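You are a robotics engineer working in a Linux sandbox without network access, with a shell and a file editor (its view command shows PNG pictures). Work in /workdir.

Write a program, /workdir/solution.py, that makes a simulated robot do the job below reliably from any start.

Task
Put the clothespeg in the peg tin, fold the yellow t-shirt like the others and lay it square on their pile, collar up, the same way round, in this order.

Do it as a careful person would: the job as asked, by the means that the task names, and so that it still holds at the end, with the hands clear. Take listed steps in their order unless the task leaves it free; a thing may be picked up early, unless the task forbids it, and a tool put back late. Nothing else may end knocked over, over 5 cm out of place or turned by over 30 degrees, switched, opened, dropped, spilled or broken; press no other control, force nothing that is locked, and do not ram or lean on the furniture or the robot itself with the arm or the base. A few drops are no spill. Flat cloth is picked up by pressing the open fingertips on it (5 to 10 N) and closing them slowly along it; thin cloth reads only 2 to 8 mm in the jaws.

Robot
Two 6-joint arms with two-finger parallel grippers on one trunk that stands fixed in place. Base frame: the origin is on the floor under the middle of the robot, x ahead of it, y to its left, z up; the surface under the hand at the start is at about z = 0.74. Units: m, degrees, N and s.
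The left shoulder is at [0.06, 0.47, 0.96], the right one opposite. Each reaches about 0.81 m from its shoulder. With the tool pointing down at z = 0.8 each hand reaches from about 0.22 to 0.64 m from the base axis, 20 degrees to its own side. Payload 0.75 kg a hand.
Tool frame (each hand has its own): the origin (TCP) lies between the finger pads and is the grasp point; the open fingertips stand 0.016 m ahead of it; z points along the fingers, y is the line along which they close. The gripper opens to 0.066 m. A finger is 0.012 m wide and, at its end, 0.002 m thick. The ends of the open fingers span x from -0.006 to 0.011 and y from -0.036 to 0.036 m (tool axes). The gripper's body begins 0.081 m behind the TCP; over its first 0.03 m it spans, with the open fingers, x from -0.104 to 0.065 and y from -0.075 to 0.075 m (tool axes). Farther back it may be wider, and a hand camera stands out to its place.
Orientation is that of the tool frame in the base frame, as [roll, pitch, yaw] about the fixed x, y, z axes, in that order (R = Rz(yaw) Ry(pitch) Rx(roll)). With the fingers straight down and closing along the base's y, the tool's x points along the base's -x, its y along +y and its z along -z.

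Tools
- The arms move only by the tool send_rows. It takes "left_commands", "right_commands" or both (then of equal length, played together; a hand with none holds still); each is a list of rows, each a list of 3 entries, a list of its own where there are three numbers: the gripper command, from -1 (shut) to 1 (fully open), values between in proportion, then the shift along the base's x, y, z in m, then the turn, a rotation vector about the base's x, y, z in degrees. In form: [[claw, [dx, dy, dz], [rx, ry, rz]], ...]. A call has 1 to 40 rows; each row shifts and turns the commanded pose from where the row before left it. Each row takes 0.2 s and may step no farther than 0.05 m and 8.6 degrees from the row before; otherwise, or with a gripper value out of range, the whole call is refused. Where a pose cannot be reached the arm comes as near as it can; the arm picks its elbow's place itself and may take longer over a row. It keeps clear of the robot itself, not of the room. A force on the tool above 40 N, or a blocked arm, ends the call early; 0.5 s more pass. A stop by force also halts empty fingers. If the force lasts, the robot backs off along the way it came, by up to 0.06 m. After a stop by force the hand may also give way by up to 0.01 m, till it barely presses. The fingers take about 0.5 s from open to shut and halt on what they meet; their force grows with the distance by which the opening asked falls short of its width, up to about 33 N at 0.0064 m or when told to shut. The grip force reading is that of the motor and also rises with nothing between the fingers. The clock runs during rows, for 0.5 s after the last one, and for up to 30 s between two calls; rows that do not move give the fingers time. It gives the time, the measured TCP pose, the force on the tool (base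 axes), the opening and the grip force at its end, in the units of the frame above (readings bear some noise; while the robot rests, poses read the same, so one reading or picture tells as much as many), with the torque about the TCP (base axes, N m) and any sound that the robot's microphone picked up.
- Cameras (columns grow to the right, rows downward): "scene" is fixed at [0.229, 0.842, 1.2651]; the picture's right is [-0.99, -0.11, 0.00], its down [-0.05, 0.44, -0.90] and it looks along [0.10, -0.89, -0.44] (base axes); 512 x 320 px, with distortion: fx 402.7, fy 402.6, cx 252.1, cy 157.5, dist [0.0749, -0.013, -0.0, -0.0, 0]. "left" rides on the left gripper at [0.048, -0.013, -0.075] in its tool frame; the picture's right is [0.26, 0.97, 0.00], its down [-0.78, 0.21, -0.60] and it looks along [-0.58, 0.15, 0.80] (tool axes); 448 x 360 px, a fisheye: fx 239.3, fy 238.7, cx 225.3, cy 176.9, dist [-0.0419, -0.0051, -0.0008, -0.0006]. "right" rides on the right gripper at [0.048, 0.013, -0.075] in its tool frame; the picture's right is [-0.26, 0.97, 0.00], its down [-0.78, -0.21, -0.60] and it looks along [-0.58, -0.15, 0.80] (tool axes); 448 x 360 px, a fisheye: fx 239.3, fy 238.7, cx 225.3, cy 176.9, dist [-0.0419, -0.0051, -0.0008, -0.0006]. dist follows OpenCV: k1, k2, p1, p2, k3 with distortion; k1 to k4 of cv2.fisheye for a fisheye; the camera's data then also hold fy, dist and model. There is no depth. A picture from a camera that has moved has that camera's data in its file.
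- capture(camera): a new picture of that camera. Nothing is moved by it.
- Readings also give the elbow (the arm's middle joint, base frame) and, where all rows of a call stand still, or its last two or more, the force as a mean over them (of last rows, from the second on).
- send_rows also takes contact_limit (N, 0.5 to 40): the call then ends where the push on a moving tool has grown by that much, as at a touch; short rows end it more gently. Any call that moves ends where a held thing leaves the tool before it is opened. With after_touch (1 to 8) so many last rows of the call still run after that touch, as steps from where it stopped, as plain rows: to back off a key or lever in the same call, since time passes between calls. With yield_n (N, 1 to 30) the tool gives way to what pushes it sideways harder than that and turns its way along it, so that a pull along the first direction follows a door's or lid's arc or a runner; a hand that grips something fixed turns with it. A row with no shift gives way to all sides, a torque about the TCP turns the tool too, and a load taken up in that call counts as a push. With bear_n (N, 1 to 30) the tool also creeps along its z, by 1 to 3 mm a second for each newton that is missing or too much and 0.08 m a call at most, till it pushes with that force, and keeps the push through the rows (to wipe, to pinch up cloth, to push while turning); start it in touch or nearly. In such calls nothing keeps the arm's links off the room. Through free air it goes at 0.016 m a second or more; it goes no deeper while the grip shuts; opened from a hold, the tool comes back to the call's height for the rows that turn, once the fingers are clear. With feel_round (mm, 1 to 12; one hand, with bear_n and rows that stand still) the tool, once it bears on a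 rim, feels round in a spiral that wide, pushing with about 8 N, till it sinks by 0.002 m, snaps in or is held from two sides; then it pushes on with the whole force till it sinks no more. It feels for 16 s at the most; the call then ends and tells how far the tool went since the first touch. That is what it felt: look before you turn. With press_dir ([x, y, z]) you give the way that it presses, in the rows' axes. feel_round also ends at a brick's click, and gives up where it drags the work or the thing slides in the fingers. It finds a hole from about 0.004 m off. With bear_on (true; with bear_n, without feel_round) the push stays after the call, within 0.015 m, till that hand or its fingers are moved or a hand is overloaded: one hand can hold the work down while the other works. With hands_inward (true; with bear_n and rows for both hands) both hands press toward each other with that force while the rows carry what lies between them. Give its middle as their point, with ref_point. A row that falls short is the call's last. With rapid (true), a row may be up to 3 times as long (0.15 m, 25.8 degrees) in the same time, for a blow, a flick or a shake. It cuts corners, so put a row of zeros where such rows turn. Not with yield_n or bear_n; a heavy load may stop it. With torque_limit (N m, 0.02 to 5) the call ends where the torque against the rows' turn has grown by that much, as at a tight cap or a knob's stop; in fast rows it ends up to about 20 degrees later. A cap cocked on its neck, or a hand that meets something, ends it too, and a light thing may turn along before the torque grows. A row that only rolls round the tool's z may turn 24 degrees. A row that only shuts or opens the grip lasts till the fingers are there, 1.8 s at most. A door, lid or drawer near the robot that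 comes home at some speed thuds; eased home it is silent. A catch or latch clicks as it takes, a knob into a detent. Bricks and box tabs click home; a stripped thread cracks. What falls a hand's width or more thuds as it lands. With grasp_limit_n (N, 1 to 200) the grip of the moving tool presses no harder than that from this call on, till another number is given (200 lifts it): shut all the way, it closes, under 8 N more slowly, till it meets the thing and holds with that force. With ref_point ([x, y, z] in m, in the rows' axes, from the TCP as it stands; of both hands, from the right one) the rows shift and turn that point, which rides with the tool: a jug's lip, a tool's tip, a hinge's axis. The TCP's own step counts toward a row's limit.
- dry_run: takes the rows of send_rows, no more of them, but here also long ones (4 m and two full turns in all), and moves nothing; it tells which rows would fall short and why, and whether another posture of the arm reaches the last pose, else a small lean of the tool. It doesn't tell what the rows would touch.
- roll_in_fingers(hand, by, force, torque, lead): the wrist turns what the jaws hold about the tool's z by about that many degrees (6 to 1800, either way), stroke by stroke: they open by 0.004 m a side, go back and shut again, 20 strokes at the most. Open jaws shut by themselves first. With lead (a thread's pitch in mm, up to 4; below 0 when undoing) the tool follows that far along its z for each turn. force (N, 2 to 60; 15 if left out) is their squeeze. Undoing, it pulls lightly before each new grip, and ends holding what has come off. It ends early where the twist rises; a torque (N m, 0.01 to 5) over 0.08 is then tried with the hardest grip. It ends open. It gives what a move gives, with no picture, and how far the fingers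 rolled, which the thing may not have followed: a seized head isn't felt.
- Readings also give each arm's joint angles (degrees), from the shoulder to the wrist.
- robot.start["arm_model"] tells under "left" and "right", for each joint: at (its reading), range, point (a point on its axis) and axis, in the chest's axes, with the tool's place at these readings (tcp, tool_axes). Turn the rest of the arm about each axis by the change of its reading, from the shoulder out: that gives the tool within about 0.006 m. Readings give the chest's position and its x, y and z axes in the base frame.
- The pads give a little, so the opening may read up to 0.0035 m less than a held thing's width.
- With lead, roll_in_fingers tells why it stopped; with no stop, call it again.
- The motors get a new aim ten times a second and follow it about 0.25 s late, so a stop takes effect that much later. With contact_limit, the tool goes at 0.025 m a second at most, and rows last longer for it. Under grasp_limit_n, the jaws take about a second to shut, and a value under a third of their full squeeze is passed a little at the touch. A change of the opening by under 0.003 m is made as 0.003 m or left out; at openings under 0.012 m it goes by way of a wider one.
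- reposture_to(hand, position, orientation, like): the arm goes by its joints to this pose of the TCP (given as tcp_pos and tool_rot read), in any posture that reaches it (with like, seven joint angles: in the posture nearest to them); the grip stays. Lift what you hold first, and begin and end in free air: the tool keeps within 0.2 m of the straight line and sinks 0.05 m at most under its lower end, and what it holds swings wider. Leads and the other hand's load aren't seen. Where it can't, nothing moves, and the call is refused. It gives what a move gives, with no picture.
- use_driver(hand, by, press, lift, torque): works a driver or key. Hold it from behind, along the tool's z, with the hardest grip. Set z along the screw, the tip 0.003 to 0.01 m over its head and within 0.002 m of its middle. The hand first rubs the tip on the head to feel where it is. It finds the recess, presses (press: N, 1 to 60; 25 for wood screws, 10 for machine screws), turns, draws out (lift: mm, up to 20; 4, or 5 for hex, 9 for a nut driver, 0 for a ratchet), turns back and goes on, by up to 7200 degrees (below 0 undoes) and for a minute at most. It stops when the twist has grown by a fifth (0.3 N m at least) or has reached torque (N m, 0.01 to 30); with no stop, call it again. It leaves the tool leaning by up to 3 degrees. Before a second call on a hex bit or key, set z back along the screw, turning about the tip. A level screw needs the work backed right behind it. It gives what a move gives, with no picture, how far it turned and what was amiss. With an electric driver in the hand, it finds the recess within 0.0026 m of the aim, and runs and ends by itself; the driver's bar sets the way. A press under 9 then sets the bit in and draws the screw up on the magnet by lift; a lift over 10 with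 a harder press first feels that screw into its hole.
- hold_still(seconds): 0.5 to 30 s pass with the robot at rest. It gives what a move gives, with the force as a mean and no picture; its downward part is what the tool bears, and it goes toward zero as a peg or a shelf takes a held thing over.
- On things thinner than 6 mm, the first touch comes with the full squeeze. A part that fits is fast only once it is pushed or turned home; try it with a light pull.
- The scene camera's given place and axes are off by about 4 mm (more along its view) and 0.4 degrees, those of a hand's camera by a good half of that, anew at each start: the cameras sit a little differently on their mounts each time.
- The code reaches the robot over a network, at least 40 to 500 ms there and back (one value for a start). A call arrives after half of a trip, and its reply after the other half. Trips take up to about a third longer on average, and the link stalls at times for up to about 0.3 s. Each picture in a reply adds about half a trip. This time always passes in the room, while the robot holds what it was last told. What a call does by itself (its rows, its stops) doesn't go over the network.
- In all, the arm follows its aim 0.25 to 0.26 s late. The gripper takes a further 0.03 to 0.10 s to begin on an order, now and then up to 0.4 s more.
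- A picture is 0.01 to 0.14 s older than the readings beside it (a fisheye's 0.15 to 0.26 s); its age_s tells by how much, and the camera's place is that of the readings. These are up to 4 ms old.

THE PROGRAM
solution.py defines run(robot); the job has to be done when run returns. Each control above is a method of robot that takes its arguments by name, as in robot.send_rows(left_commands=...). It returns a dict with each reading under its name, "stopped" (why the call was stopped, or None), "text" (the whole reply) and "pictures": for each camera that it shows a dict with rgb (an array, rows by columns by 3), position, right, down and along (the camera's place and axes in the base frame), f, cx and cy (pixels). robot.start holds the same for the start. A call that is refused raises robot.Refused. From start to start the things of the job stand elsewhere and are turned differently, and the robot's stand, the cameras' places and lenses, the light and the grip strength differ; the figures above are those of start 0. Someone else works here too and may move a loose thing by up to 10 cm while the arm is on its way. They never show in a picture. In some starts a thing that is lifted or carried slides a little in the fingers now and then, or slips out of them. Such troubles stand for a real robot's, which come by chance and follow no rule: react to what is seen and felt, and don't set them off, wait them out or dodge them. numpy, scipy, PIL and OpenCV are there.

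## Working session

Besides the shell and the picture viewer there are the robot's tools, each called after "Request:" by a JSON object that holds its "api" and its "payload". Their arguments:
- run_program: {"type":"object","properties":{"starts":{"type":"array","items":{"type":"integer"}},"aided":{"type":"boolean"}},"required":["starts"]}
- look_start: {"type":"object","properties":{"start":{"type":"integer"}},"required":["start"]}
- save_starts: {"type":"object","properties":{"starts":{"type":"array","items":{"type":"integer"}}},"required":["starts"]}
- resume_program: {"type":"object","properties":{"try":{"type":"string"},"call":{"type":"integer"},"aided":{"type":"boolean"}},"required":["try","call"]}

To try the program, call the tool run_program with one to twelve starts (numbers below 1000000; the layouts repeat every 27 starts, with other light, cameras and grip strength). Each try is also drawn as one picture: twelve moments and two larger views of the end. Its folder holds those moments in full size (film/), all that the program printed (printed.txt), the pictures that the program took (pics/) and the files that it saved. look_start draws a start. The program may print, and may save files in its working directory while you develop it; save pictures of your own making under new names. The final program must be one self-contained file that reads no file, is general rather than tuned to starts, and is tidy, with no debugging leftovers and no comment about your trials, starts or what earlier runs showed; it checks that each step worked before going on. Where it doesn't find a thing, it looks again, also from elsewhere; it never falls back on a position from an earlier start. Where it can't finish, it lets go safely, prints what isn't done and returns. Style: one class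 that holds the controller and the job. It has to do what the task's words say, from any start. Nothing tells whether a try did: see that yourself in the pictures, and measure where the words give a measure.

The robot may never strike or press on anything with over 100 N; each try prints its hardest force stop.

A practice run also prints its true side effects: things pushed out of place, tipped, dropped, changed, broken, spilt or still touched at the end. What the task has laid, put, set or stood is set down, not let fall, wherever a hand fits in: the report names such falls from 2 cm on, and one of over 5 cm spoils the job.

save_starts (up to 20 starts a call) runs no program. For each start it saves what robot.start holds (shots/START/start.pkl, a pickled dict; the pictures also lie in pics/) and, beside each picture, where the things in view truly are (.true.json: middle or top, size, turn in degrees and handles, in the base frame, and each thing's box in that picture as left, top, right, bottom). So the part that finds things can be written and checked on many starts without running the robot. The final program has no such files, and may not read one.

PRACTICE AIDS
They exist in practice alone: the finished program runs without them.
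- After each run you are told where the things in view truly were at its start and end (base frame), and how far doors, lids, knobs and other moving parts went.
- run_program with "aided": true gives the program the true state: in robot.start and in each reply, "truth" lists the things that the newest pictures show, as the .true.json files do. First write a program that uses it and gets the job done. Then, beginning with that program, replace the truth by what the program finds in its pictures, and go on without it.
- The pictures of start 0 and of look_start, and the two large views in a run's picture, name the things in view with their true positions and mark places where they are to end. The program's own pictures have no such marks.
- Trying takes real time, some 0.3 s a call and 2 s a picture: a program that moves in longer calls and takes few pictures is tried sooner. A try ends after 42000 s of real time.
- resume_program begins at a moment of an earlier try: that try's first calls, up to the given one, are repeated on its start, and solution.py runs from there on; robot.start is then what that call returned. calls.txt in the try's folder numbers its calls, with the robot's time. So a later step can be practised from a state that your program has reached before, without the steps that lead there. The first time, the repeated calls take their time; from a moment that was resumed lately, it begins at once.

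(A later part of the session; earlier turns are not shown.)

```bash
cd /workdir; cat dev/part2.py
```

```text
# ---------------------------------------------------------------- the shirt's lie

SHIRT_DEPTH = depth_in(painted(SHIRT + [0.3, 0]))
NO_CREASE = np.array([-1.0, 0, 0])


def shirt_depth(points, frame):
    return lookup(SHIRT_DEPTH, local(points, frame) + [0.3, 0])


def mirrored(points, crease):
    """A crease is a frame on the fold line whose first axis points into the cloth."""
    return placed(local(points, crease) * [-1, 1], crease)


def lying_at(points, frame, crease):
    """Where points of the flat shirt lie when it is folded over at a crease."""
    points = local(placed(points, frame), crease)
    return placed(np.stack([abs(points[..., 0]), points[..., 1]], -1), crease)


def folded_depth(points, frame, crease):
    layers = np.maximum(shirt_depth(points, frame), shirt_depth(mirrored(points, crease), frame))
    return np.minimum(layers, local(points, crease)[..., 0])


def read_lie(mask):
    """Explain a silhouette as the shirt lying flat, or folded over once along one of the silhouette's sides."""
    depth, edge, outline = depth_in(mask), border(mask), dense(SHIRT, 0.015)
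    edge = edge[::max(1, len(edge) // 100)]
    corners = cv2.approxPolyDP(convex(edge).astype(np.float32)[:, None], 0.015, True)[:, 0].astype(float)
    sides = sorted(zip(corners, np.roll(corners, -1, 0)), key=lambda side: -length(side[1] - side[0]))
    creases = [np.r_[(a + b) / 2, bearing(b - a) + 90] for a, b in sides[:3] if length(b - a) > 0.2]
    middles, angles = MAP[::5, ::5][mask[::5, ::5]], np.arange(0, 360, 10)[:, None]
    frames = np.concatenate([middles - 0.22 * toward(angles), np.repeat(angles[..., None], len(middles), 1)], -1)

    def misses(frame, crease, every=1):
        return np.concatenate([folded_depth(edge[::every], frame, crease),
                               hinge(-lookup(depth, lying_at(outline[::every], frame, crease)))], -1)

    lies = []
    for crease in [NO_CREASE] + creases:
        cost = np.minimum(abs(misses(frames[:, :, None], crease, 3)), 0.03).mean(-1)
        least = cost.min(1)
        dips = np.flatnonzero((least <= np.roll(least, 1)) & (least <= np.roll(least, -1)))
        for i in sorted(dips, key=least.__getitem__)[:4]:
            x, rest = settle(lambda x: misses(x[:3], x[3:]), np.r_[frames[i, cost[i].argmin()], crease], (0.015, 0.006))
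            lies.append(SimpleNamespace(frame=x[:3], crease=x[3:], cost=rest * (0.75 if crease is NO_CREASE else 1)))
    lie = min(lies, key=lambda lie: lie.cost)
    lie.mask, lie.depth, lie.overlap = mask, depth, overlap(mask, folded_depth(MAP, lie.frame, lie.crease) > 0)
    return lie


def lies_open(lie):
    """Whether the shirt's whole trunk lies flat, with little cloth anywhere else but in the sleeves."""
    along, across = np.moveaxis(local(MAP, lie.frame), -1, 0)
    depth = shirt_depth(MAP, lie.frame)
    trunk = (depth > 0.008) & (abs(across) < 0.135)
    shares = [lie.mask[trunk & (across * side > 0.05) & ((along > 0.2) == upper)].mean()
              for side, upper in product((1, -1), (True, False))]
    return min(shares) > 0.93 and area(lie.mask & (depth < -0.012)) < 0.003


def free_spot(lie, point):
    """Where a point near the shirt's rim lies, how the shirt's width runs there, and how doubtful that is."""
    outline, flat, crease, doubt = dense(SHIRT), placed(point, lie.frame), lie.crease, 0
    around = lying_at(outline[length(outline - point) < 0.055], lie.frame, crease)
    covered = shirt_depth(mirrored(flat, crease)[None], lie.frame)[0] > -0.015
    if abs(local(flat, crease)[0]) > 0.035 and (covered or np.mean(abs(lookup(lie.depth, around)) < 0.013) < 0.6):
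        crease, doubt = NO_CREASE, 2.5
    spot, beside, inward = lying_at([point, point * [1, 0.99], point + 0.05 * unit([0.14, 0] - point)],
                                    lie.frame, crease)
    inner = MAP[lie.depth > 0.008]
    nearest = inner[np.argmin(length(inner - spot))]
    if point[0] < 0.1:
        near = MAP[lie.mask & (length(MAP - nearest) < 0.06)]
        tip = near[np.argmin(near @ unit(inward - spot))]
        nearest = tip + 0.02 * unit(inward - spot)
    if length(nearest - spot) < (0.09 if point[0] < 0.1 else 0.025):
        return SimpleNamespace(p=nearest, across=bearing(beside - spot), doubt=doubt)
    return None


def fit_halved(mask, apple, guess):
    """The frame of the shirt folded in half, and how far along it the fold lies."""
    depth, top = depth_in(mask), dense(SHIRT)
    top = top[(top[:, 0] > 0.3) & (abs(top[:, 1]) < 0.11)]
    outline = np.r_[top, np.linspace([HALF_FOLD - 0.01, -0.11], [HALF_FOLD - 0.01, 0.11], 36)]

    def misses(frame):
        return np.r_[lookup(depth, placed(outline, frame)), np.repeat(local(apple, frame)[1] / 2, 80)]

    frame, _ = settle(misses, [*(apple - APPLE * toward(guess)), guess], (0.03, 0.01))
    along, across = local(MAP[mask], frame).T
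    fold, collar = np.percentile(along[abs(across) < SIDE_FOLD], [1, 99.8])
    return np.r_[placed([collar - SHIRT_LENGTH, 0], frame), frame[2]], fold + SHIRT_LENGTH - collar


# ---------------------------------------------------------------- pushing the pile

PUSH_STEP, PUSH_LEANS, GYRATION = 0.012, np.radians([12, 25, 40]), 0.095


def push_kinds():
    """(face, slip, bend, behind, aside): arcs that two fingertips side by side can push the pile along."""
    kinds = []
    for face, slip, bend in product((0, 90, 180, 270), (-18, -9, 0, 9, 18), (-7, -4.5, -2, 0, 2, 4.5, 7)):
        behind, half = (0.106, 0.085) if face % 180 == 0 else (0.088, 0.1)
        aside = -(bend * GYRATION**2 + behind * np.sin(np.radians(slip))) / np.cos(np.radians(slip))
        if abs(aside) < half - 0.045:
            kinds.append((face, slip, bend, behind, aside))
    return np.array(kinds)


def plan_pushes(start, error, room, table, most=5):
    """The fewest pushes that bring error(frame) under 1, or as near as they can: (hand, fingertip frames) each."""
    face, slip, bend, behind, aside = push_kinds().T[..., None]
    travel = np.arange(28) * PUSH_STEP
    turned = np.degrees(bend * travel)
    strides = toward(turned + face + slip - np.degrees(bend * PUSH_STEP / 2)) * PUSH_STEP * (travel > 0)[:, None]
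    shifts = np.cumsum(strides, 1)
    touches = shifts - behind[..., None] * toward(turned + face) + aside[..., None] * toward(turned + face + 90)
    outline, beam = dense(convex(FOLDED * 1.04), 0.07), [(np.array(start), [], 0)]
    margin = min(0.012, lookup(room, placed(outline, start)).min() - 0.004)
    best = (error(np.array(start)), [])
    for _ in range(most):
        if best[0] < 1:
            break
        origins = np.array([frame for frame, _, _ in beam])[:, None, None]
        angles = origins[..., 2] + turned
        frames = np.concatenate([placed(shifts, origins), angles[..., None]], -1)
        fingers, ways = placed(touches, origins), toward(angles + face)
        free = np.min([lookup(room, placed(point, frames), 0) for point in outline], 0) > margin
        free &= (lookup(table, frames[..., :2], 0) > 0.09) & (fingers[..., 0] > 0.3)
        free &= lookup(room, fingers - 0.015 * ways, 0) > 0.035
        usable = {}
        for hand in SIDE:
            stretch = np.min([np.hypot(radius(hand, fingers - 0.216 * np.sin(lean) * ways), 0.216 * np.cos(lean) - 0.21)
                              for lean in PUSH_LEANS], 0)
            usable[hand] = np.logical_and.accumulate(free & (stretch < REACH - 0.012), -1) & (travel > 0)
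        toil = np.array([toil for _, _, toil in beam])[:, None, None] + travel * (0.5 + abs(slip) / 18 + abs(bend) / 7)
        errors = error(frames)
        scores = np.where(usable["left"] | usable["right"], np.maximum(errors, 0.6) + toil / 2, np.inf)
        order = np.argsort(scores, None)[:20000]
        order = order[np.isfinite(scores.ravel()[order])]
        _, firsts = np.unique(np.round(frames.reshape(-1, 3)[order] / [0.025, 0.025, 8]), axis=0, return_index=True)
        grown = []
        for i, kind, n in zip(*np.unravel_index(order[np.sort(firsts)[:150]], scores.shape)):
            path = np.c_[fingers[i, kind], angles[i, kind] + face[kind]][:n + 1]
            plan = beam[i][1] + [("right" if usable["right"][i, kind, n] else "left", path)]
            grown.append((frames[i, kind, n], plan, toil[i, kind, n]))
            if best[0] >= 1 and errors[i, kind, n] < max(1, best[0] - 0.3):
                best = (errors[i, kind, n], plan)
        beam = grown or beam
    return best[1]
```

```bash
cd /workdir; sed -n 1,360p dev/part3.py
```

```text
# ---------------------------------------------------------------- the job

class Folder:
    """Drives both arms through the job. A step that goes wrong raises RuntimeError and is made good by its caller."""

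    def __init__(self, robot):
        self.robot, self.state = robot, robot.start
        self.error = {"left": np.zeros(12), "right": np.zeros(12), "scene": np.zeros(6)}
        self.mount, self.command, self.aim, self.yaw = {}, {}, {}, {}
        self.things, self.homes, self.table, self.turns, self.loaded = {}, {}, None, None, False
        for hand in SIDE:
            p, R = forward(hand, self.joints(hand))
            pic = picture(robot.start["pictures"][hand])
            self.mount[hand] = (R.T @ (pic.position - p), R.T @ pic.R)
            self.aim[hand] = SimpleNamespace(grip=OPEN)
            self.resync(hand)

    @staticmethod
    def expect(condition, trouble):
        if not condition:
            raise RuntimeError(trouble)

    # ------------------------------------------------------------ moving

    def joints(self, hand):
        return np.radians(np.delete(self.state[hand + "_joint angles"], 2))

    def pose(self, hand):
        """Where the tool truly is."""
        return forward(hand, self.joints(hand) + self.error[hand][:6])

    def tip(self, hand):
        p, R = self.pose(hand)
        return p + R[:, 2] * FINGERTIP

    def width(self, hand):
        return self.state[hand + "_gripper_width"]

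    def holds(self, hand):
        return self.aim[hand].grip == SHUT and self.width(hand) > 0.0008

    def resync(self, hand):
        self.command[hand] = forward(hand, self.joints(hand))
        self.aim[hand].p, self.aim[hand].R = self.pose(hand)

    def leg_rows(self, hands, leg):
        """Rows for one straight leg, spaced evenly within the limits of a row."""
        shares, step, paths, grips = np.linspace(0, 1, 13), leg.get("step", 0.047), {}, {}
        for hand in hands:
            aim, goal = self.aim[hand], leg.get(hand, {})
            p, R, grip = np.asarray(goal.get("p", aim.p), float), goal.get("R", aim.R), goal.get("grip", aim.grip)
            roll = [inverse(hand, *within_reach(hand, *pose))[5] for pose in ((aim.p, aim.R), (p, R))]
            spin = -SIDE[hand] * (roll[1] - roll[0]) if abs(roll[1] - roll[0]) > 1.5 else 0
            turn = Rotation.from_matrix(R @ about(2, -spin) @ aim.R.T).as_rotvec()
            paths[hand] = (aim.p, p - aim.p, aim.R, turn, spin)
            grips[hand] = (aim.grip if leg.get("gently") else grip, grip)
            aim.p, aim.R, aim.grip = p, R, grip

        def commanded(hand, share):
            p, shift, R, turn, spin = paths[hand]
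            R = Rotation.from_rotvec(turn * share).as_matrix() @ R @ about(2, spin * share)
            return forward(hand, inverse(hand, *within_reach(hand, p + shift * share, R)) - self.error[hand][:6])

        def steps(hand, shares):
            poses = [self.command[hand]] + [commanded(hand, share) for share in shares[1:]]
            turns = Rotation.from_matrix([b[1] @ a[1].T for a, b in zip(poses, poses[1:])]).as_rotvec(degrees=True)
            return np.diff([p for p, _ in poses], axis=0), turns, poses[-1]

        loads = [np.maximum(length(shifts) / step, length(turns) / 8.2)
                 for shifts, turns, _ in (steps(hand, shares) for hand in hands)]
        effort = np.r_[0, np.cumsum(np.max(loads, 0) + 1e-6)]
        count = max(leg.get("rows", 1), int(np.ceil(effort[-1] - 0.01)))
        moves = {hand: steps(hand, np.interp(np.linspace(0, effort[-1], count + 1), effort, shares)) for hand in hands}
        rows = {hand: [] for hand in hands}
        for i in range(count):
            parts = 1 + int(max(max(length(shifts[i]) / (step + 0.0029), length(turns[i]) / 8.55)
                                for shifts, turns, _ in moves.values()))
            for hand, (shifts, turns, self.command[hand]) in moves.items():
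                grip = np.interp(i + 1, [0, count], grips[hand])
                rows[hand] += [[float(grip), (shifts[i] / parts).tolist(), (turns[i] / parts).tolist()]] * parts
        return rows

    def move(self, *legs):
        """Play legs of the form {hand: {p, R, grip}, step, rows, gently}."""
        hands = [hand for hand in SIDE if any(hand in leg for leg in legs)]
        parts = [self.leg_rows(hands, leg) for leg in legs]
        rows = {hand: [row for part in parts for row in part[hand]] for hand in hands}
        for first in range(0, len(rows[hands[0]]), 40):
            self.state = self.robot.send_rows(**{hand + "_commands": rows[hand][first:first + 40] for hand in hands})
            if self.state["stopped"] or "out of reach" in self.state["text"]:
                for hand in hands:
                    self.resync(hand)
                raise RuntimeError(f"a move ended early ({self.state['stopped'] or 'out of reach'})")

    def raised(self, hands, by, **more):
        return {hand: dict(p=self.aim[hand].p + [0, 0, by], **more) for hand in hands}

    @staticmethod
    def parked(*hands):
        return {hand: dict(p=[0.34, 0.42 * SIDE[hand], 1.04], R=tool(-25 * SIDE[hand]), grip=OPEN) for hand in hands}

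    def let_go(self, hands, opening=0.035):
        self.move({hand: dict(grip=jaws(opening)) for hand in hands}, self.raised(hands, 0.08))

    def unwind(self):
        """Bring back a wrist that has swung over into its other posture."""
        for hand in SIDE:
            q = np.degrees(self.joints(hand))
            if q[4] < 0 or abs(q[3]) > 130:
                p, R = self.tip(hand) * [0, 1, 0] / 2 + [0.38, 0.2 * SIDE[hand], 1.05], tool(-25 * SIDE[hand])
                self.state = self.robot.reposture_to(
                    hand=hand, position=p.tolist(), orientation=Rotation.from_matrix(R).as_euler("xyz", True).tolist(),
                    like=np.insert(np.degrees(inverse(hand, p, R)), 2, 0).tolist())
                self.resync(hand)

    def stance(self, tips, yaws, give=(20, 25, 5), **more):
        return stance(tips, yaws, self.things.values(), give, **more)

    def pinch(self, spots, yaws, opening, z=TABLE, press=0.008):
        """Press the open fingertips on the cloth, close them along it and lift it a little."""
        plan = self.stance({hand: at(spot, z) for hand, spot in spots.items()}, yaws)
        self.expect(plan.fault < 0.006, "the cloth is out of reach")
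        self.yaw.update({hand: yaws[hand] + twist for hand, twist in zip(spots, plan.turns[::3])})
        goals, self.turns = {hand: pose["p"] for hand, pose in plan.poses.items()}, None

        def above(height, **more):
            return {hand: dict(p=goal + [0, 0, height], **more) for hand, goal in goals.items()}

        self.move({hand: dict(pose, p=pose["p"] + [0, 0, 0.11], grip=jaws(opening))
                   for hand, pose in plan.poses.items()}, above(0.045))
        for hand, goal in goals.items():
            miss = np.clip(self.pose(hand)[0] - goal, -0.015, 0.015)[:2] + 0.003 * toward(heading(hand, goal))
            goals[hand] = goal - at(miss, 0)
        self.move(above(0.002), above(0.002 - press), dict(above(-0.001 - press, grip=SHUT), rows=3, gently=True))
        self.expect(all(map(self.holds, spots)), "a pinch came up empty")
        self.move(above(0.037))
        self.expect(all(map(self.holds, spots)), "a pinch came up empty")

    def carry(self, *way, turn=0, step=0.047):
        """Take what both hands hold through pairs of fingertip places, turning the hands on the way."""
        legs = []
        for tips in way:
            self.yaw = {hand: self.yaw[hand] + turn / len(way) for hand in SIDE}
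            yaws = {hand: heading(hand, tips[hand]) + np.clip(self.yaw[hand] - heading(hand, tips[hand]), -150, 150)
                    for hand in SIDE}
            plan = self.stance({hand: tips[hand] for hand in SIDE}, yaws, (25, 25, 20), seed=self.turns)
            legs.append(dict(plan.poses, step=step))
            self.turns = plan.turns
        self.move(*legs)
        self.expect(all(map(self.holds, SIDE)), "the shirt slipped")

    def hoist(self, goal):
        """Lift what both hands hold and swing it round to a pair of places, never wider than it was picked up."""
        start = {hand: self.tip(hand) + [0, 0, 0.07] for hand in SIDE}
        (first, first_line), (last, last_line) = (((t["left"] + t["right"]) / 2, t["left"] - t["right"])
                                                  for t in (start, goal))
        turn, way = wrap(bearing(last_line) - bearing(first_line)), [start]
        for share in np.linspace(0, 1, 2 + int(abs(turn) / 25))[1:]:
            span = length(first_line[:2]) + share * (length(last_line[:2]) - length(first_line[:2]))
            line = at(span * toward(bearing(first_line) + share * turn), share * last_line[2])
            way.append({hand: first + share * (last - first) + SIDE[hand] * line / 2 for hand in SIDE})
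        self.carry(*way, turn=turn)

    def tauten(self, tips, most):
        """Draw the hands apart from these places till the cloth holds them back; give the span to keep."""
        middle, line = (tips["left"] + tips["right"]) / 2, tips["left"] - tips["right"]
        span = length(line)
        while True:
            reached = length(self.tip("left") - self.tip("right"))
            if span - reached > 0.016 or span > most:
                return reached + 0.013
            span += 0.022
            self.carry({hand: middle + SIDE[hand] * unit(line) * span / 2 for hand in SIDE})

    # ------------------------------------------------------------ seeing

    def place_camera(self, pic, error=None):
        """Set a picture's true viewpoint from its read one and the camera's errors."""
        e = self.error[pic.name] if error is None else error
        slip = Rotation.from_rotvec(e[-3:]).as_matrix()
        if pic.name == "scene":
            pic.position, pic.R = pic.read[0] + e[:3], pic.read[1] @ slip
        else:
            p, R = forward(pic.name, pic.read + e[:6])
            offset, axes = self.mount[pic.name]
            pic.position, pic.R = p + R @ (offset + e[6:9]), R @ axes @ slip
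        return pic

    def adopt(self, name, data):
        pic = picture(data)
        pic.name, pic.read = name, (pic.position, pic.R)
        if name != "scene":
            offset, axes = self.mount[name]
            R = pic.R @ axes.T
            pic.read = inverse(name, pic.position - R @ offset, R)
        return self.place_camera(pic)

    def shoot(self, name):
        return self.adopt(name, self.robot.capture(camera=name)["pictures"][name])

    def tour(self, stops, middle=0):
        """Pictures by both hands from mirrored stops (place, yaw, lean), and one of the scene."""
        pics = []
        for (x, y, z), yaw, lean in stops:
            self.move({hand: dict(p=[x, middle + y * k, z], R=tool(yaw * k, lean), grip=OPEN) for hand, k in SIDE.items()})
            pics += [self.shoot(hand) for hand in SIDE]
        return pics + [self.shoot("scene")]

    def look_round(self, shift=0):
        return self.tour([((0.36, 0.2 + shift, 1.08), -20, -15), ((0.46, 0.3 + shift, 1.02), -110, 10),
                          ((0.5, 0.36 + shift, 1.1), 10, 10), ((0.42, 0.18 + shift, 1.0), 50, -20),
                          ((0.33, 0.25 + shift, 1.12), -45, 10)])

    def look_down(self):
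        return self.tour([((0.37, 0.17, 1.12), -25, 0), ((0.5, 0.19, 1.08), -30, 10)], MIDDLE - 0.03)

    def look_at(self, hand, xy):
        pics = []
        for swing, back in ((-15, 0.05), (15, 0.11)):
            yaw, back = heading(hand, xy) + swing, max(back, radius(hand, xy) + back - 0.56)
            self.move({hand: dict(p=at(xy[:2] - toward(yaw) * back, 1.06), R=tool(yaw), grip=OPEN)})
            pics.append(self.shoot(hand))
        return pics

    def calibrate(self, pics):
        """Find the joints' and cameras' errors that make all pictures agree on the table's mottling."""
        arm = np.r_[np.radians([1.5, 0.7, 0.7, 4, 1.5, 3]), [0.0025] * 3, np.radians([0.2] * 3)]
        spread = np.r_[arm, arm, [0.005] * 3, np.radians([0.4] * 3)]
        parts = {"left": slice(0, 12), "right": slice(12, 24), "scene": slice(24, 30)}
        scaled = np.zeros(30)

        def gaps(x):
            for pic in pics:
                self.place_camera(pic, (x * spread)[parts[pic.name]])
            origins = np.array([pic.position for pic in pics])[owners]
            lines = np.einsum("nkij,nkj->nki", np.array([pic.R for pic in pics])[owners], sights)
            points = origins + lines * (TABLE - origins[..., 2:]) / lines[..., 2:]
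            return (points[:, 0] - points[:, 1])[:, :2]

        for search, tolerances in ((24, (0.03, 0.01, 0.004)), (8, (0.004,)), (4, (0.003,))):
            grains, owners, sights = [table_grain(pic) for pic in pics], [], []
            for i, j in combinations(range(len(pics)), 2):
                for pair in match_grain(grains[j], grains[i], search):
                    owners.append((j, i))
                    sights.append([(at(xy, TABLE) - pics[k].position) @ pics[k].R for xy, k in zip(pair, (j, i))])
            if len(owners) < 30:
                return False
            owners, sights = np.array(owners), np.array(sights)
            for tolerance in np.repeat(tolerances, 2):
                weight = 1 / np.hypot(tolerance, length(gaps(scaled)))[:, None] / np.sqrt(1 + len(owners) / 200)
                scaled = least_squares(lambda x: np.r_[(gaps(x) * weight).ravel(), x], scaled, max_nfev=4).x
            agreeing = np.mean(length(gaps(scaled)) < 0.005)
        if agreeing > 0.6:
            self.error = {name: (scaled * spread)[part] for name, part in parts.items()}
            for hand, aim in self.aim.items():
                aim.p, aim.R = forward(hand, inverse(hand, *self.command[hand]) + self.error[hand][:6])
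        return agreeing > 0.6

    def shirt_in(self, pics, z=TABLE + 0.006):
        return largest((survey(pics, "yellow", z) > 0.5) & (self.table > -0.07) & (MAP_X < 0.84))

    def tray_in(self, pics, middle, angles):
        frame, share = fit_outline(largest(survey(pics, "table", RIM - 0.003) < 0.5, middle), TRAY, middle, angles)
        return frame if share > 0.4 and length(frame[:2] - middle) < 0.09 else None

    def tin_in(self, pics):
        return find_thing(hull_of(largest((survey(pics, "red", RIM) > 0.5) & (MAP_X < 0.83) & (MAP_Y < 0))), TIN)

    def pile_in(self, pics, angles=range(0, 360, 45)):
        cloth = np.maximum(survey(pics, "green", PILE_TOP - 0.005), survey(pics, "yellow", PILE_TOP + 0.015) * self.loaded)
        return find_thing((cloth > 0.5) & (self.table > -0.04), FOLDED, angles)

    def peg_in(self, pics):
        """The peg's place and yaw and the level that it lies on, unless it is in the tin or out of sight."""
        outside = (self.table > 0) & (MAP_X < 0.82) & (distance_to(self.things["tin"], at(MAP, TABLE)) > 0)
        for ground, level in (("table", TABLE), ("green", PILE_TOP)):
            peg = find_peg(survey(pics, "pale", level + 0.01), survey(pics, ground, level + 0.01), outside)
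            if peg is not None:
                return np.r_[peg, level]
        return None

    def take_stock(self):
        """Calibrate the arms, and find the table, the tin, the pile and the tray."""
        pics = [self.adopt(name, data) for name, data in self.robot.start["pictures"].items()]
        for shift in (0, 0.05, -0.02):
            pics = [self.place_camera(pic) for pic in pics[-11:] + self.look_round(shift)]
            if not self.calibrate(pics):
                continue
            self.table = depth_in(hull_of(largest(survey(pics, "table", TABLE) > 0.6)))
            heap = self.shirt_in(pics, RIM)
            found = {"tin": (self.tin_in(pics), TIN, RIM + 0.005), "pile": (self.pile_in(pics), FOLDED, PILE_TOP),
                     "tray": (self.tray_in(pics, MAP[heap].mean(0), range(0, 180, 30)) if heap.any() else None, TRAY, RIM)}
            if all(frame is not None for frame, _, _ in found.values()):
                self.things = {name: block(*thing) for name, thing in found.items()}
                return pics
        raise RuntimeError("the tin, the pile and the tray with the shirt were not all found")

    # ------------------------------------------------------------ the peg

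    def grasp_peg(self, hand, peg, lean):
        """Hover over the peg, follow it if it has moved, and take it; give its yaw in the hand."""
        for _ in range(4):
            yaw = easy_yaw(hand, peg, peg[2])
            p, R = within_reach(hand, at(peg, peg[3] + 0.018), tool(yaw, lean))
            self.move({hand: dict(p=p - R[:, 2] * 0.12, R=R, grip=OPEN), **self.parked(OTHER[hand])})
            seen = self.peg_in([self.shoot(hand)])
            self.expect(seen is not None and radius(hand, seen) < 0.66, "the peg is no longer where it was")
            shift, turn, peg = length(seen[:2] - peg[:2]), abs(wrap(seen[2] - peg[2], 180)), seen
            if shift < 0.015 and turn < 15:
                break
        p = at(peg, p[2])
        self.move({hand: dict(p=p + [0, 0, 0.04], grip=jaws(0.048))})
        self.move({hand: dict(p=p - np.clip(self.pose(hand)[0] - p, -0.012, 0.012) * [1, 1, 0]), "step": 0.025},
                  {hand: dict(grip=SHUT), "rows": 2})
        self.expect(0.008 < self.width(hand) < 0.024, "the grasp missed the peg")

    def deliver_peg(self, hand, p, R):
        """Carry the peg to a place and set it down."""
        clear = max(0.845, self.aim[hand].p[2] + 0.04)
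        self.move({hand: dict(p=at(self.aim[hand].p, clear))}, {hand: dict(p=at(p, clear + 0.02), R=R)},
                  {hand: dict(p=p + [0, 0, 0.065])})
        self.expect(self.width(hand) > 0.008, "the peg slipped")
        self.move({hand: dict(p=p - np.clip(self.pose(hand)[0] - p, -0.015, 0.015) * [1, 1, 0]), "step": 0.025})
        self.expect(self.width(hand) > 0.008, "the peg slipped")
        self.let_go([hand], 0.03)

    def stow_peg(self, pics):
        """The right hand serves the tin; the left one first brings over a peg that lies too far off for it."""
        tin, delivered = self.things["tin"], False
        for attempt in range(10):
            try:
                close = self.look_at("right", tin.frame)
                frame, peg = self.tin_in(close), self.peg_in(pics)
                tin.frame = tin.frame if frame is None else frame
                inside = (abs(local(MAP, tin.frame)) < [0.068, 0.027]).all(-1)
                if peg is None and (delivered or area(inside & (survey(close, "pale", TABLE + 0.014) > 0.5)) > 0.0005):
                    return
                self.expect(peg is not None, "the peg is not in sight")
                if radius("right", peg) > 0.61 and radius("left", peg) < radius("right", peg):
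                    self.grasp_peg("left", peg, 0)
                    self.deliver_peg("left", np.array([0.36, -0.02, TABLE + 0.019]), tool(-20))
                else:
                    p = at(tin.frame, TABLE + 0.024)
                    R = within_reach("right", p, tool(easy_yaw("right", p, tin.frame[2])))[1]
                    self.grasp_peg("right", peg, np.clip(np.degrees(np.arcsin(-R[2, 0])), -25, 25))
                    self.deliver_peg("right", p + at(R[:2, 2] * 0.012, 0.008 * abs(R[2, 1])), R)
                    delivered = True
                pics = self.look_down()
            except RuntimeError as trouble:
                print("Peg:", trouble)
                self.let_go(SIDE, 0.04)
                pics = self.look_round(0.02 * (attempt % 3))
        raise RuntimeError("the peg could not be brought into the tin")

    # ------------------------------------------------------------ the tray and the pile

    def shift_tray(self, goal):
        """Slide the tray by its right rim."""
```

```bash
cd /workdir; sed -n 360,720p dev/part3.py
```

```text
        """Slide the tray by its right rim."""
        tray = self.things["tray"]
        for _ in range(5):
            self.move(self.parked("right"))
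            frame = self.tray_in(self.look_at("left", tray.frame), tray.frame[:2], tray.frame[2] + np.array([-15, 15]))
            tray.frame = tray.frame if frame is None else frame
            if length(tray.frame[:2] - goal[:2]) < 0.02 and abs(wrap(tray.frame[2] - goal[2])) < 10:
                return
            rim = min((tray.half - 0.003) * [[1, 0], [-1, 0], [0, 1], [0, -1]], key=lambda p: placed(p, tray.frame)[1])
            start, end = placed(rim, tray.frame), placed(rim, goal)
            yaw = easy_yaw("left", start, tray.frame[2] + bearing(rim) + 90)
            try:
                self.move({"left": dict(p=at(start, 0.88), R=tool(yaw), grip=jaws(0.04))})
                self.move({"left": dict(p=at(start, RIM - 0.006))}, {"left": dict(grip=SHUT), "rows": 2})
                self.expect(self.holds("left"), "the grasp missed the rim")
                self.move({"left": dict(p=at(end, RIM - 0.003), R=tool(yaw + wrap(goal[2] - tray.frame[2])))})
            except RuntimeError as trouble:
                print("Tray:", trouble)
            if self.holds("left"):
                tray.frame = np.r_[self.tip("left")[:2] - (end - goal[:2]), goal[2]]
            self.let_go(["left"], 0.04)
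        raise RuntimeError("the tray could not be moved")

    def find_pile(self, near):
        pile, pics = self.things["pile"], []
        for shift in ([0, 0], [0.03, -0.06], [-0.03, 0.06]):
            pics += self.look_at("right", near[:2] + shift)
            frame = self.pile_in(pics, near[2] + np.array([-20, 0, 20]))
            if frame is not None:
                pile.frame = frame
                return pics
        raise RuntimeError("the pile is not in sight")

    def push(self, hand, path):
        """Push along (x, y, way) with both fingertips, leaning so that only they touch."""
        flip = easy_yaw(hand, path.mean(0), path[:, 2].mean()) - path[:, 2].mean()
        lean = 20 * np.cos(np.radians(flip))

        def pose(x, y, way, back=-0.003, z=TABLE + 0.01):
            tips = {hand: at([x, y] - back * toward(way), z)}
            return stance(tips, {hand: way + flip}, [self.things["tin"]], (3, 20, 4), lean).poses

        first, last = path[0], path[-1]
        self.move({hand: dict(pose(*first, 0.028, 0.87)[hand], grip=OPEN), **self.parked(OTHER[hand])},
                  pose(*first, 0.028), *[dict(pose(*step), step=0.025) for step in path[::-2][::-1]],
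                  pose(*last, 0.025), pose(*last, 0.04, 0.87))
        if hand == "left":
            self.move(self.parked(hand))

    def move_pile(self, error, shirt=None):
        """Push the pile, looking after each push, till error(frame) is under 1."""
        pile = self.things["pile"]
        taken = np.any([distance_to(self.things[name], at(MAP, TABLE)) == 0 for name in ("tin", "tray")], 0)
        room = depth_in(~taken if shirt is None else ~(taken | shirt))
        for _ in range(12):
            plan = plan_pushes(pile.frame, error, room, self.table)
            if not plan:
                break
            hand, path = plan[0]
            start = np.r_[local(pile.frame[:2], path[0]), pile.frame[2] - path[0, 2]]
            try:
                self.push(hand, path)
            except RuntimeError as trouble:
                print("Pile:", trouble)
                self.move(self.raised([hand], 0.1), self.parked(hand))
            self.find_pile(np.r_[placed(start[:2], path[-1]), start[2] + path[-1, 2]])
        self.expect(error(pile.frame) < 1.8, "the pile could not be pushed into place")

    def return_pile(self, shirt=None):
        home = self.homes["pile"]
        self.move_pile(lambda f: np.hypot(length(f[..., :2] - home[:2]) / 0.018, wrap(f[..., 2] - home[2]) / 9), shirt)

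    # ------------------------------------------------------------ opening the shirt out

    def lift_heap(self, pics):
        """Take hold of the shirt by its top, where it lies on the tray or on the pile."""
        spot = MAP[self.shirt_in(pics, RIM + 0.02)].mean(0)
        hand = min(SIDE, key=lambda hand: radius(hand, spot))
        floor = PILE_TOP if distance_to(self.things["pile"], at(spot, TABLE)) < 0.01 else TABLE + 0.004
        self.move({hand: dict(p=at(spot, 0.92), R=tool(heading(hand, spot)), grip=OPEN), **self.parked(OTHER[hand])})
        for z in np.linspace(0.825, floor + 0.012, 4):
            self.move({hand: dict(p=at(spot, z), grip=OPEN)}, {hand: dict(grip=SHUT), "rows": 2})
            if self.width(hand) > 0.002:
                return hand
            self.move({hand: dict(grip=OPEN), "rows": 2})
        raise RuntimeError("the shirt could not be taken hold of")

    def take_end(self, mask):
        """Pinch the shirt where it stands out farthest."""
        middle, corners = MAP[mask].mean(0), convex(border(mask))
        for corner in sorted(corners, key=lambda corner: -length(corner - middle)):
            spot = corner + 0.018 * unit(middle - corner)
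            hand = "right" if radius("right", spot) < 0.66 else min(SIDE, key=lambda hand: radius(hand, spot))
            yaw = easy_yaw(hand, spot, bearing(middle - corner))
            if self.can_pinch(hand, spot) and self.stance({hand: at(spot, TABLE)}, {hand: yaw}).fault < 0.003:
                self.move(self.parked(OTHER[hand]))
                self.pinch({hand: spot}, {hand: yaw}, 0.055, press=0.009)
                return hand
        raise RuntimeError("no end of the shirt can be reached")

    def can_pinch(self, hand, spot):
        return (radius(hand, spot) < 0.715 and lookup(self.table, spot[None])[0] > 0.015
                and all(distance_to(box, at(spot, TABLE)) > 0.03 for box in self.things.values()))

    def trail(self, hand, drop, lift=0.12):
        """Let the shirt hang from one hand, then lay most of it down with its lowest end toward the other hand."""
        k, other = SIDE[hand], OTHER[hand]
        y, R = 0.06 - 0.06 * k, tool(-70 * k)
        self.move({**self.raised([hand], lift), other: dict(grip=OPEN)},
                  {hand: dict(p=[0.41, y + 0.02 * k, TABLE + drop + 0.06], R=R), **self.parked(other)})
        self.expect(self.holds(hand), "the shirt slipped")
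        self.move({hand: dict(p=[0.41, y, TABLE + drop])}, {hand: dict(p=[0.46, y + (drop - 0.16) * k, TABLE + 0.16])})
        self.expect(self.holds(hand), "the shirt slipped")
        self.yaw[hand] = -70 * k

    def open_out(self, hand, by_end):
        """Pass the shirt on by its lowest end till the hands hold it far apart, then lay it down stretched."""
        for passes in range(4):
            self.trail(hand, *((0.47,) if by_end else (0.39, 0.36)))
            other, held = OTHER[hand], self.tip(hand)
            cloth = MAP[self.shirt_in(self.look_at(other, np.array([0.43, 0.07]))) & ((held[1] - MAP_Y) * SIDE[hand] > 0.05)]
            self.expect(len(cloth) > 100, "the shirt's end is not in sight")
            end = cloth[np.argmax(length(cloth - held[:2]))]
            inward = unit(cloth[length(cloth - end) < 0.05].mean(0) - end)
            spot = end + 0.018 * inward
            self.pinch({other: spot}, {other: easy_yaw(other, spot, bearing(inward))}, 0.055, press=0.009)
            span = length(spot - held[:2]) + 0.55 * (held[2] - TABLE)
            if by_end and (span > 0.39 or passes > 1):
                break
            hand, by_end = other, True

        def line(x, z):
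            return {hand: np.array([x, MIDDLE + SIDE[hand] * span / 2, z]) for hand in SIDE}

        span -= 0.005
        self.hoist(line(0.42, 1.08))
        span = self.tauten(line(0.42, 1.08), 0.52)
        self.carry(line(0.32, 1.03), line(0.605, TABLE + 0.03))
        self.let_go(SIDE, 0.045)

    def side_hold(self, lie, face_up):
        """The handiest hold on a hem corner and the sleeve of the same side, if there is one."""
        choices = []
        for side, (upper, worse), top in product((1, -1), ((SLEEVE_HOLD, 0), (SHOULDER_HOLD, 1.5)), SIDE):
            points = {hand: upper if hand == top else HEM_HOLD for hand in SIDE}
            found = {hand: free_spot(lie, points[hand] * [1, side]) for hand in SIDE}
            if not all(spot and self.can_pinch(hand, spot.p) for hand, spot in found.items()):
                continue
            spots = {hand: spot.p for hand, spot in found.items()}
            turn = wrap(90 - bearing(spots["left"] - spots["right"]))
            yaws = {hand: easy_yaw(hand, spot.p, spot.across + 90 + turn / 3) - turn / 3 for hand, spot in found.items()}
            plan = self.stance({hand: at(spots[hand], TABLE) for hand in SIDE}, yaws)
            cost = worse + plan.effort / 2 + sum(spot.doubt for spot in found.values()) + (top == "right")
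            if face_up is not None and face_up != (side == -SIDE[top]):
                cost += 3.5
            if plan.fault < 0.003 and abs(turn) < 115:
                choices.append(SimpleNamespace(cost=cost, top=top, points=points, spots=spots, yaws=yaws))
        return min(choices, key=lambda hold: hold.cost, default=None)

    def spread(self, hold):
        """Let the shirt hang from one side and lay it down flat, with that side farthest from the robot."""
        angle, middle = (90, [0.52, MIDDLE]) if hold.top == "left" else (-105, [0.51, MIDDLE - 0.015])
        (high, wide), (low, narrow) = hold.points[hold.top], hold.points[OTHER[hold.top]]
        along = {hold.top: high, OTHER[hold.top]: low}
        across = {hand: point[1] - 0.012 for hand, point in hold.points.items()}

        def hang(ahead, height):
            return {hand: at(placed([along[hand] - SHIRT_LENGTH / 2, -SIDE[hold.top] * ahead], [*middle, angle]),
                             TABLE + across[hand] + height) for hand in SIDE}

        self.pinch(hold.spots, hold.yaws, 0.04)
        self.hoist(hang(-0.13, 0.3))
        span = self.tauten(hang(-0.13, 0.3), high - low + 0.07)
        slack = np.sqrt(max(span**2 - (wide - narrow)**2, 0.02)) - (high - low)
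        along = {hold.top: high + slack / 2, OTHER[hold.top]: low - slack / 2}
        down = {hand: hang(across[hand] - 0.008, 0.025 - across[hand])[hand] for hand in SIDE}
        self.carry(hang(-0.25, 0.29), hang(-0.25, 0.25), hang(-0.1, 0.11), hang(0.06, -0.04), down)
        self.let_go(SIDE, 0.04)

    # ------------------------------------------------------------ folding

    def waist_hold(self, frame):
        """The hold for the half fold, if the shirt lies so that both hands get at it."""
        spots = dict(zip(SIDE, sorted(placed([[HALF_FOLD, 0.1], [HALF_FOLD, -0.1]], frame), key=lambda p: -p[0])))
        across = bearing(spots["left"] - spots["right"])
        yaws = {hand: across + np.clip(heading(hand, spot) - across, -35, 35) for hand, spot in spots.items()}
        if abs(across) < 40 and self.stance({hand: at(spots[hand], TABLE) for hand in SIDE}, yaws).fault < 0.003:
            return SimpleNamespace(spots=spots, yaws=yaws, angle=90 * np.sign(wrap(frame[2])))
        return None

    def halve(self, hold):
        """Lift the shirt by its waist and lay it down with the hem half under the collar half."""
        def pair(along, height):
            middle = [0.44, MIDDLE - 0.012] + (along - 0.088) * toward(hold.angle)
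            return {hand: at(middle + [0.104 * SIDE[hand], 0], TABLE + height) for hand in SIDE}

        self.pinch(hold.spots, hold.yaws, 0.05)
        self.hoist(pair(0.15, 0.26))
        self.carry(pair(0.195, 0.24))
        self.carry(pair(0.195, 0.2), pair(0.12, 0.145), pair(0.05, 0.075), pair(0, 0.022), step=0.035)
        self.let_go(SIDE, 0.025)

    def read_halved(self, angle):
        pics = self.look_down()
        mask = self.shirt_in(pics, TABLE + 0.01)
        apple = mask & (survey(pics, "red", TABLE + 0.012) > 0.5)
        self.expect(area(apple) > 0.7 * APPLE_AREA, "the halved shirt does not show its front")
        frame, fold = fit_halved(mask, MAP[apple].mean(0), angle)
        self.expect(abs(SHIRT_LENGTH - fold - 0.218) < 0.03, "the half fold is out of true")
        return SimpleNamespace(frame=frame, fold=fold, mask=mask, top="left" if angle > 0 else "right")

    def fetch_pile(self, halved):
        """Bring the pile beside the halved shirt and roughly in line with it, where both hands reach across it."""
        lead = 0.07 if halved.top == "left" else -0.085

        def awkward(frames):
            reach = np.maximum(*(radius("left", placed([lead, side], frames)) for side in (0.09, -0.09)))
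            askew = abs(wrap(frames[..., 2] - halved.frame[2] - 20))
            return hinge(reach - 0.675) / 0.028 + hinge(askew - 20) / 7 + hinge(0.4 - frames[..., 0]) / 0.02

        self.move_pile(awkward, halved.mask)

    def drape(self, halved):
        """Lift the halved shirt by its near fold line and lay it on the pile, out and back, so both sides turn under."""
        pile, far = self.things["pile"].frame, -SIDE[halved.top]
        along = {hand: SHIRT_LENGTH - 0.048 if hand == halved.top else halved.fold + 0.025 for hand in SIDE}
        spots = {hand: placed([along[hand], -far * SIDE_FOLD], halved.frame) for hand in SIDE}
        middle = (halved.fold + SHIRT_LENGTH) / 2

        def line(ahead, height):
            return {hand: at(placed([along[hand] - middle - 0.005 * far * SIDE[hand], far * ahead], pile),
                             PILE_TOP + height) for hand in SIDE}

        self.pinch(spots, dict.fromkeys(SIDE, wrap(halved.frame[2] + 90, 180) - 90), 0.06, TABLE + 0.002, 0.01)
        self.hoist({hand: at(spots[hand] + [0.04, 0.003 * SIDE[hand]], PILE_TOP + 0.35) for hand in SIDE})
        self.hoist(line(-0.05, 0.355))
        self.carry(line(-0.045, 0.32), line(0.09, 0.183), step=0.035)
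        self.carry(line(0, 0.12), line(-0.078, 0.026), step=0.035)
        self.let_go(SIDE, 0.03)

    def flaws(self, pics):
        """What keeps the shirt from lying neatly on the pile."""
        pile, mask = self.things["pile"].frame, self.shirt_in(pics, PILE_TOP + 0.015)
        apple = mask & (survey(pics, "red", PILE_TOP + 0.028) > 0.5)
        if area(apple) < 0.7 * APPLE_AREA:
            return ["its front does not show"]
        cloth = local(MAP[mask], pile)
        edges = np.percentile(cloth, [0.3, 99.7], 0) + [[-CELL / 2], [CELL / 2]]
        size, pile_size = edges[1] - edges[0], np.array([0.22, 0.182])
        faults = {"its edges are off the pile's": abs(edges - np.outer([-0.5, 0.5], pile_size)).max() > 0.02,
                  "its size is off": abs(size - pile_size).max() > 0.022,
                  "it is not square": area(mask) < 0.83 * size.prod(),
                  "its collar is off the middle": abs(local(MAP[apple].mean(0), pile)[1] - edges[:, 1].mean()) > 0.02}
        return [name for name, fault in faults.items() if fault]

    def advance(self):
        """Look at the shirt and take it one step on; tell whether it then lies neatly on the pile."""
        pics = self.look_down()
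        mask = self.shirt_in(pics)
        if area(mask) < 0.01:
            pics = self.look_round()
            mask = self.shirt_in(pics)
        self.expect(area(mask) > 0.01, "the shirt is not in sight")
        middle = at(MAP[self.shirt_in(pics, RIM)].mean(0), TABLE)
        if any(distance_to(self.things[name], middle) < 0.02 for name in ("tray", "pile")):
            self.loaded = False
            hand = self.lift_heap(self.look_at(min(SIDE, key=lambda hand: radius(hand, middle)), middle))
            if length(self.things["pile"].frame[:2] - self.homes["pile"][:2]) > 0.04:
                self.set_down()
            else:
                self.open_out(hand, False)
            return False
        self.return_pile(mask)
        lie, apple = read_lie(mask), area(mask & (survey(pics, "red", TABLE + 0.006) > 0.5))
        face_up = apple > 0.5 * APPLE_AREA if area(mask) > 0.11 else None
        hold = face_up and lies_open(lie) and self.waist_hold(lie.frame)
        if hold:
            self.halve(hold)
            return self.finish(hold.angle)
        hold = lie.overlap > 0.8 and self.side_hold(lie, face_up)
        if hold:
            self.spread(hold)
        else:
            self.open_out(self.take_end(mask), True)
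        return False

    def finish(self, angle):
        """Take the halved shirt onto the pile."""
        halved = self.read_halved(angle)
        self.fetch_pile(halved)
        self.drape(halved)
        self.loaded = True
        self.move(self.parked("left"))
        flaws = self.flaws(self.look_at("right", self.things["pile"].frame))
        self.expect(not flaws, "the shirt is not neat: " + ", ".join(flaws))
        return True

    def set_down(self):
        """After a mishap, put the shirt back on the table and empty the hands."""
        holders = [hand for hand in SIDE if self.holds(hand)]
        if holders and max(self.tip(hand)[2] for hand in holders) > TABLE + 0.06:
            hand = holders[0]
            self.trail(hand, 0.42, 0.15)
            self.move({hand: dict(p=self.aim[hand].p * [1, 1, 0] + [0.02, 0.05 * SIDE[hand], TABLE + 0.05])})
        self.let_go(SIDE, 0.055)
        self.unwind()

    def fold_shirt(self):
        for _ in range(24):
            try:
                if self.advance():
                    return
            except RuntimeError as trouble:
                print("Shirt:", trouble)
                self.attempt(self.set_down)
        raise RuntimeError("the shirt is not folded neatly on the pile")

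    # ------------------------------------------------------------ the whole job

    def attempt(self, step, *arguments):
        try:
            step(*arguments)
            return True
        except (RuntimeError, self.robot.Refused) as trouble:
            print("Trouble:", trouble)
            return False

    def make_room(self):
        """Note where the pile and the tray stand, and slide the tray to the table's left end."""
        self.find_pile(self.things["pile"].frame)
        self.homes = {name: self.things[name].frame.copy() for name in ("pile", "tray")}
        x, _, angle = self.homes["tray"]
        end = MAP_Y[(self.table > 0) & (abs(MAP_X - x) < 0.05)].max()
        self.shift_tray(np.array([np.clip(x, 0.42, 0.52), end - 0.095, 90 * np.round(angle / 90)]))

    def do_job(self):
        steps = {"the peg is not in the tin": lambda: self.stow_peg(self.take_stock()),
                 "the tray was not moved aside": self.make_room,
                 "the shirt is not folded neatly on the pile": self.fold_shirt}
        undone = list(steps)
        while undone and self.attempt(steps[undone[0]]):
            undone.pop(0)
        if self.homes and not self.attempt(self.return_pile):
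            undone.append("the pile is not back in its place")
        if self.homes and not self.attempt(self.shift_tray, self.homes["tray"]):
            undone.append("the tray is not back in its place")
        self.attempt(self.move, self.raised(SIDE, 0.03, grip=OPEN), self.parked(*SIDE))
        print("Not done: " + "; ".join(undone) if undone else "Done.")


def run(robot):
    Folder(robot).do_job()
```

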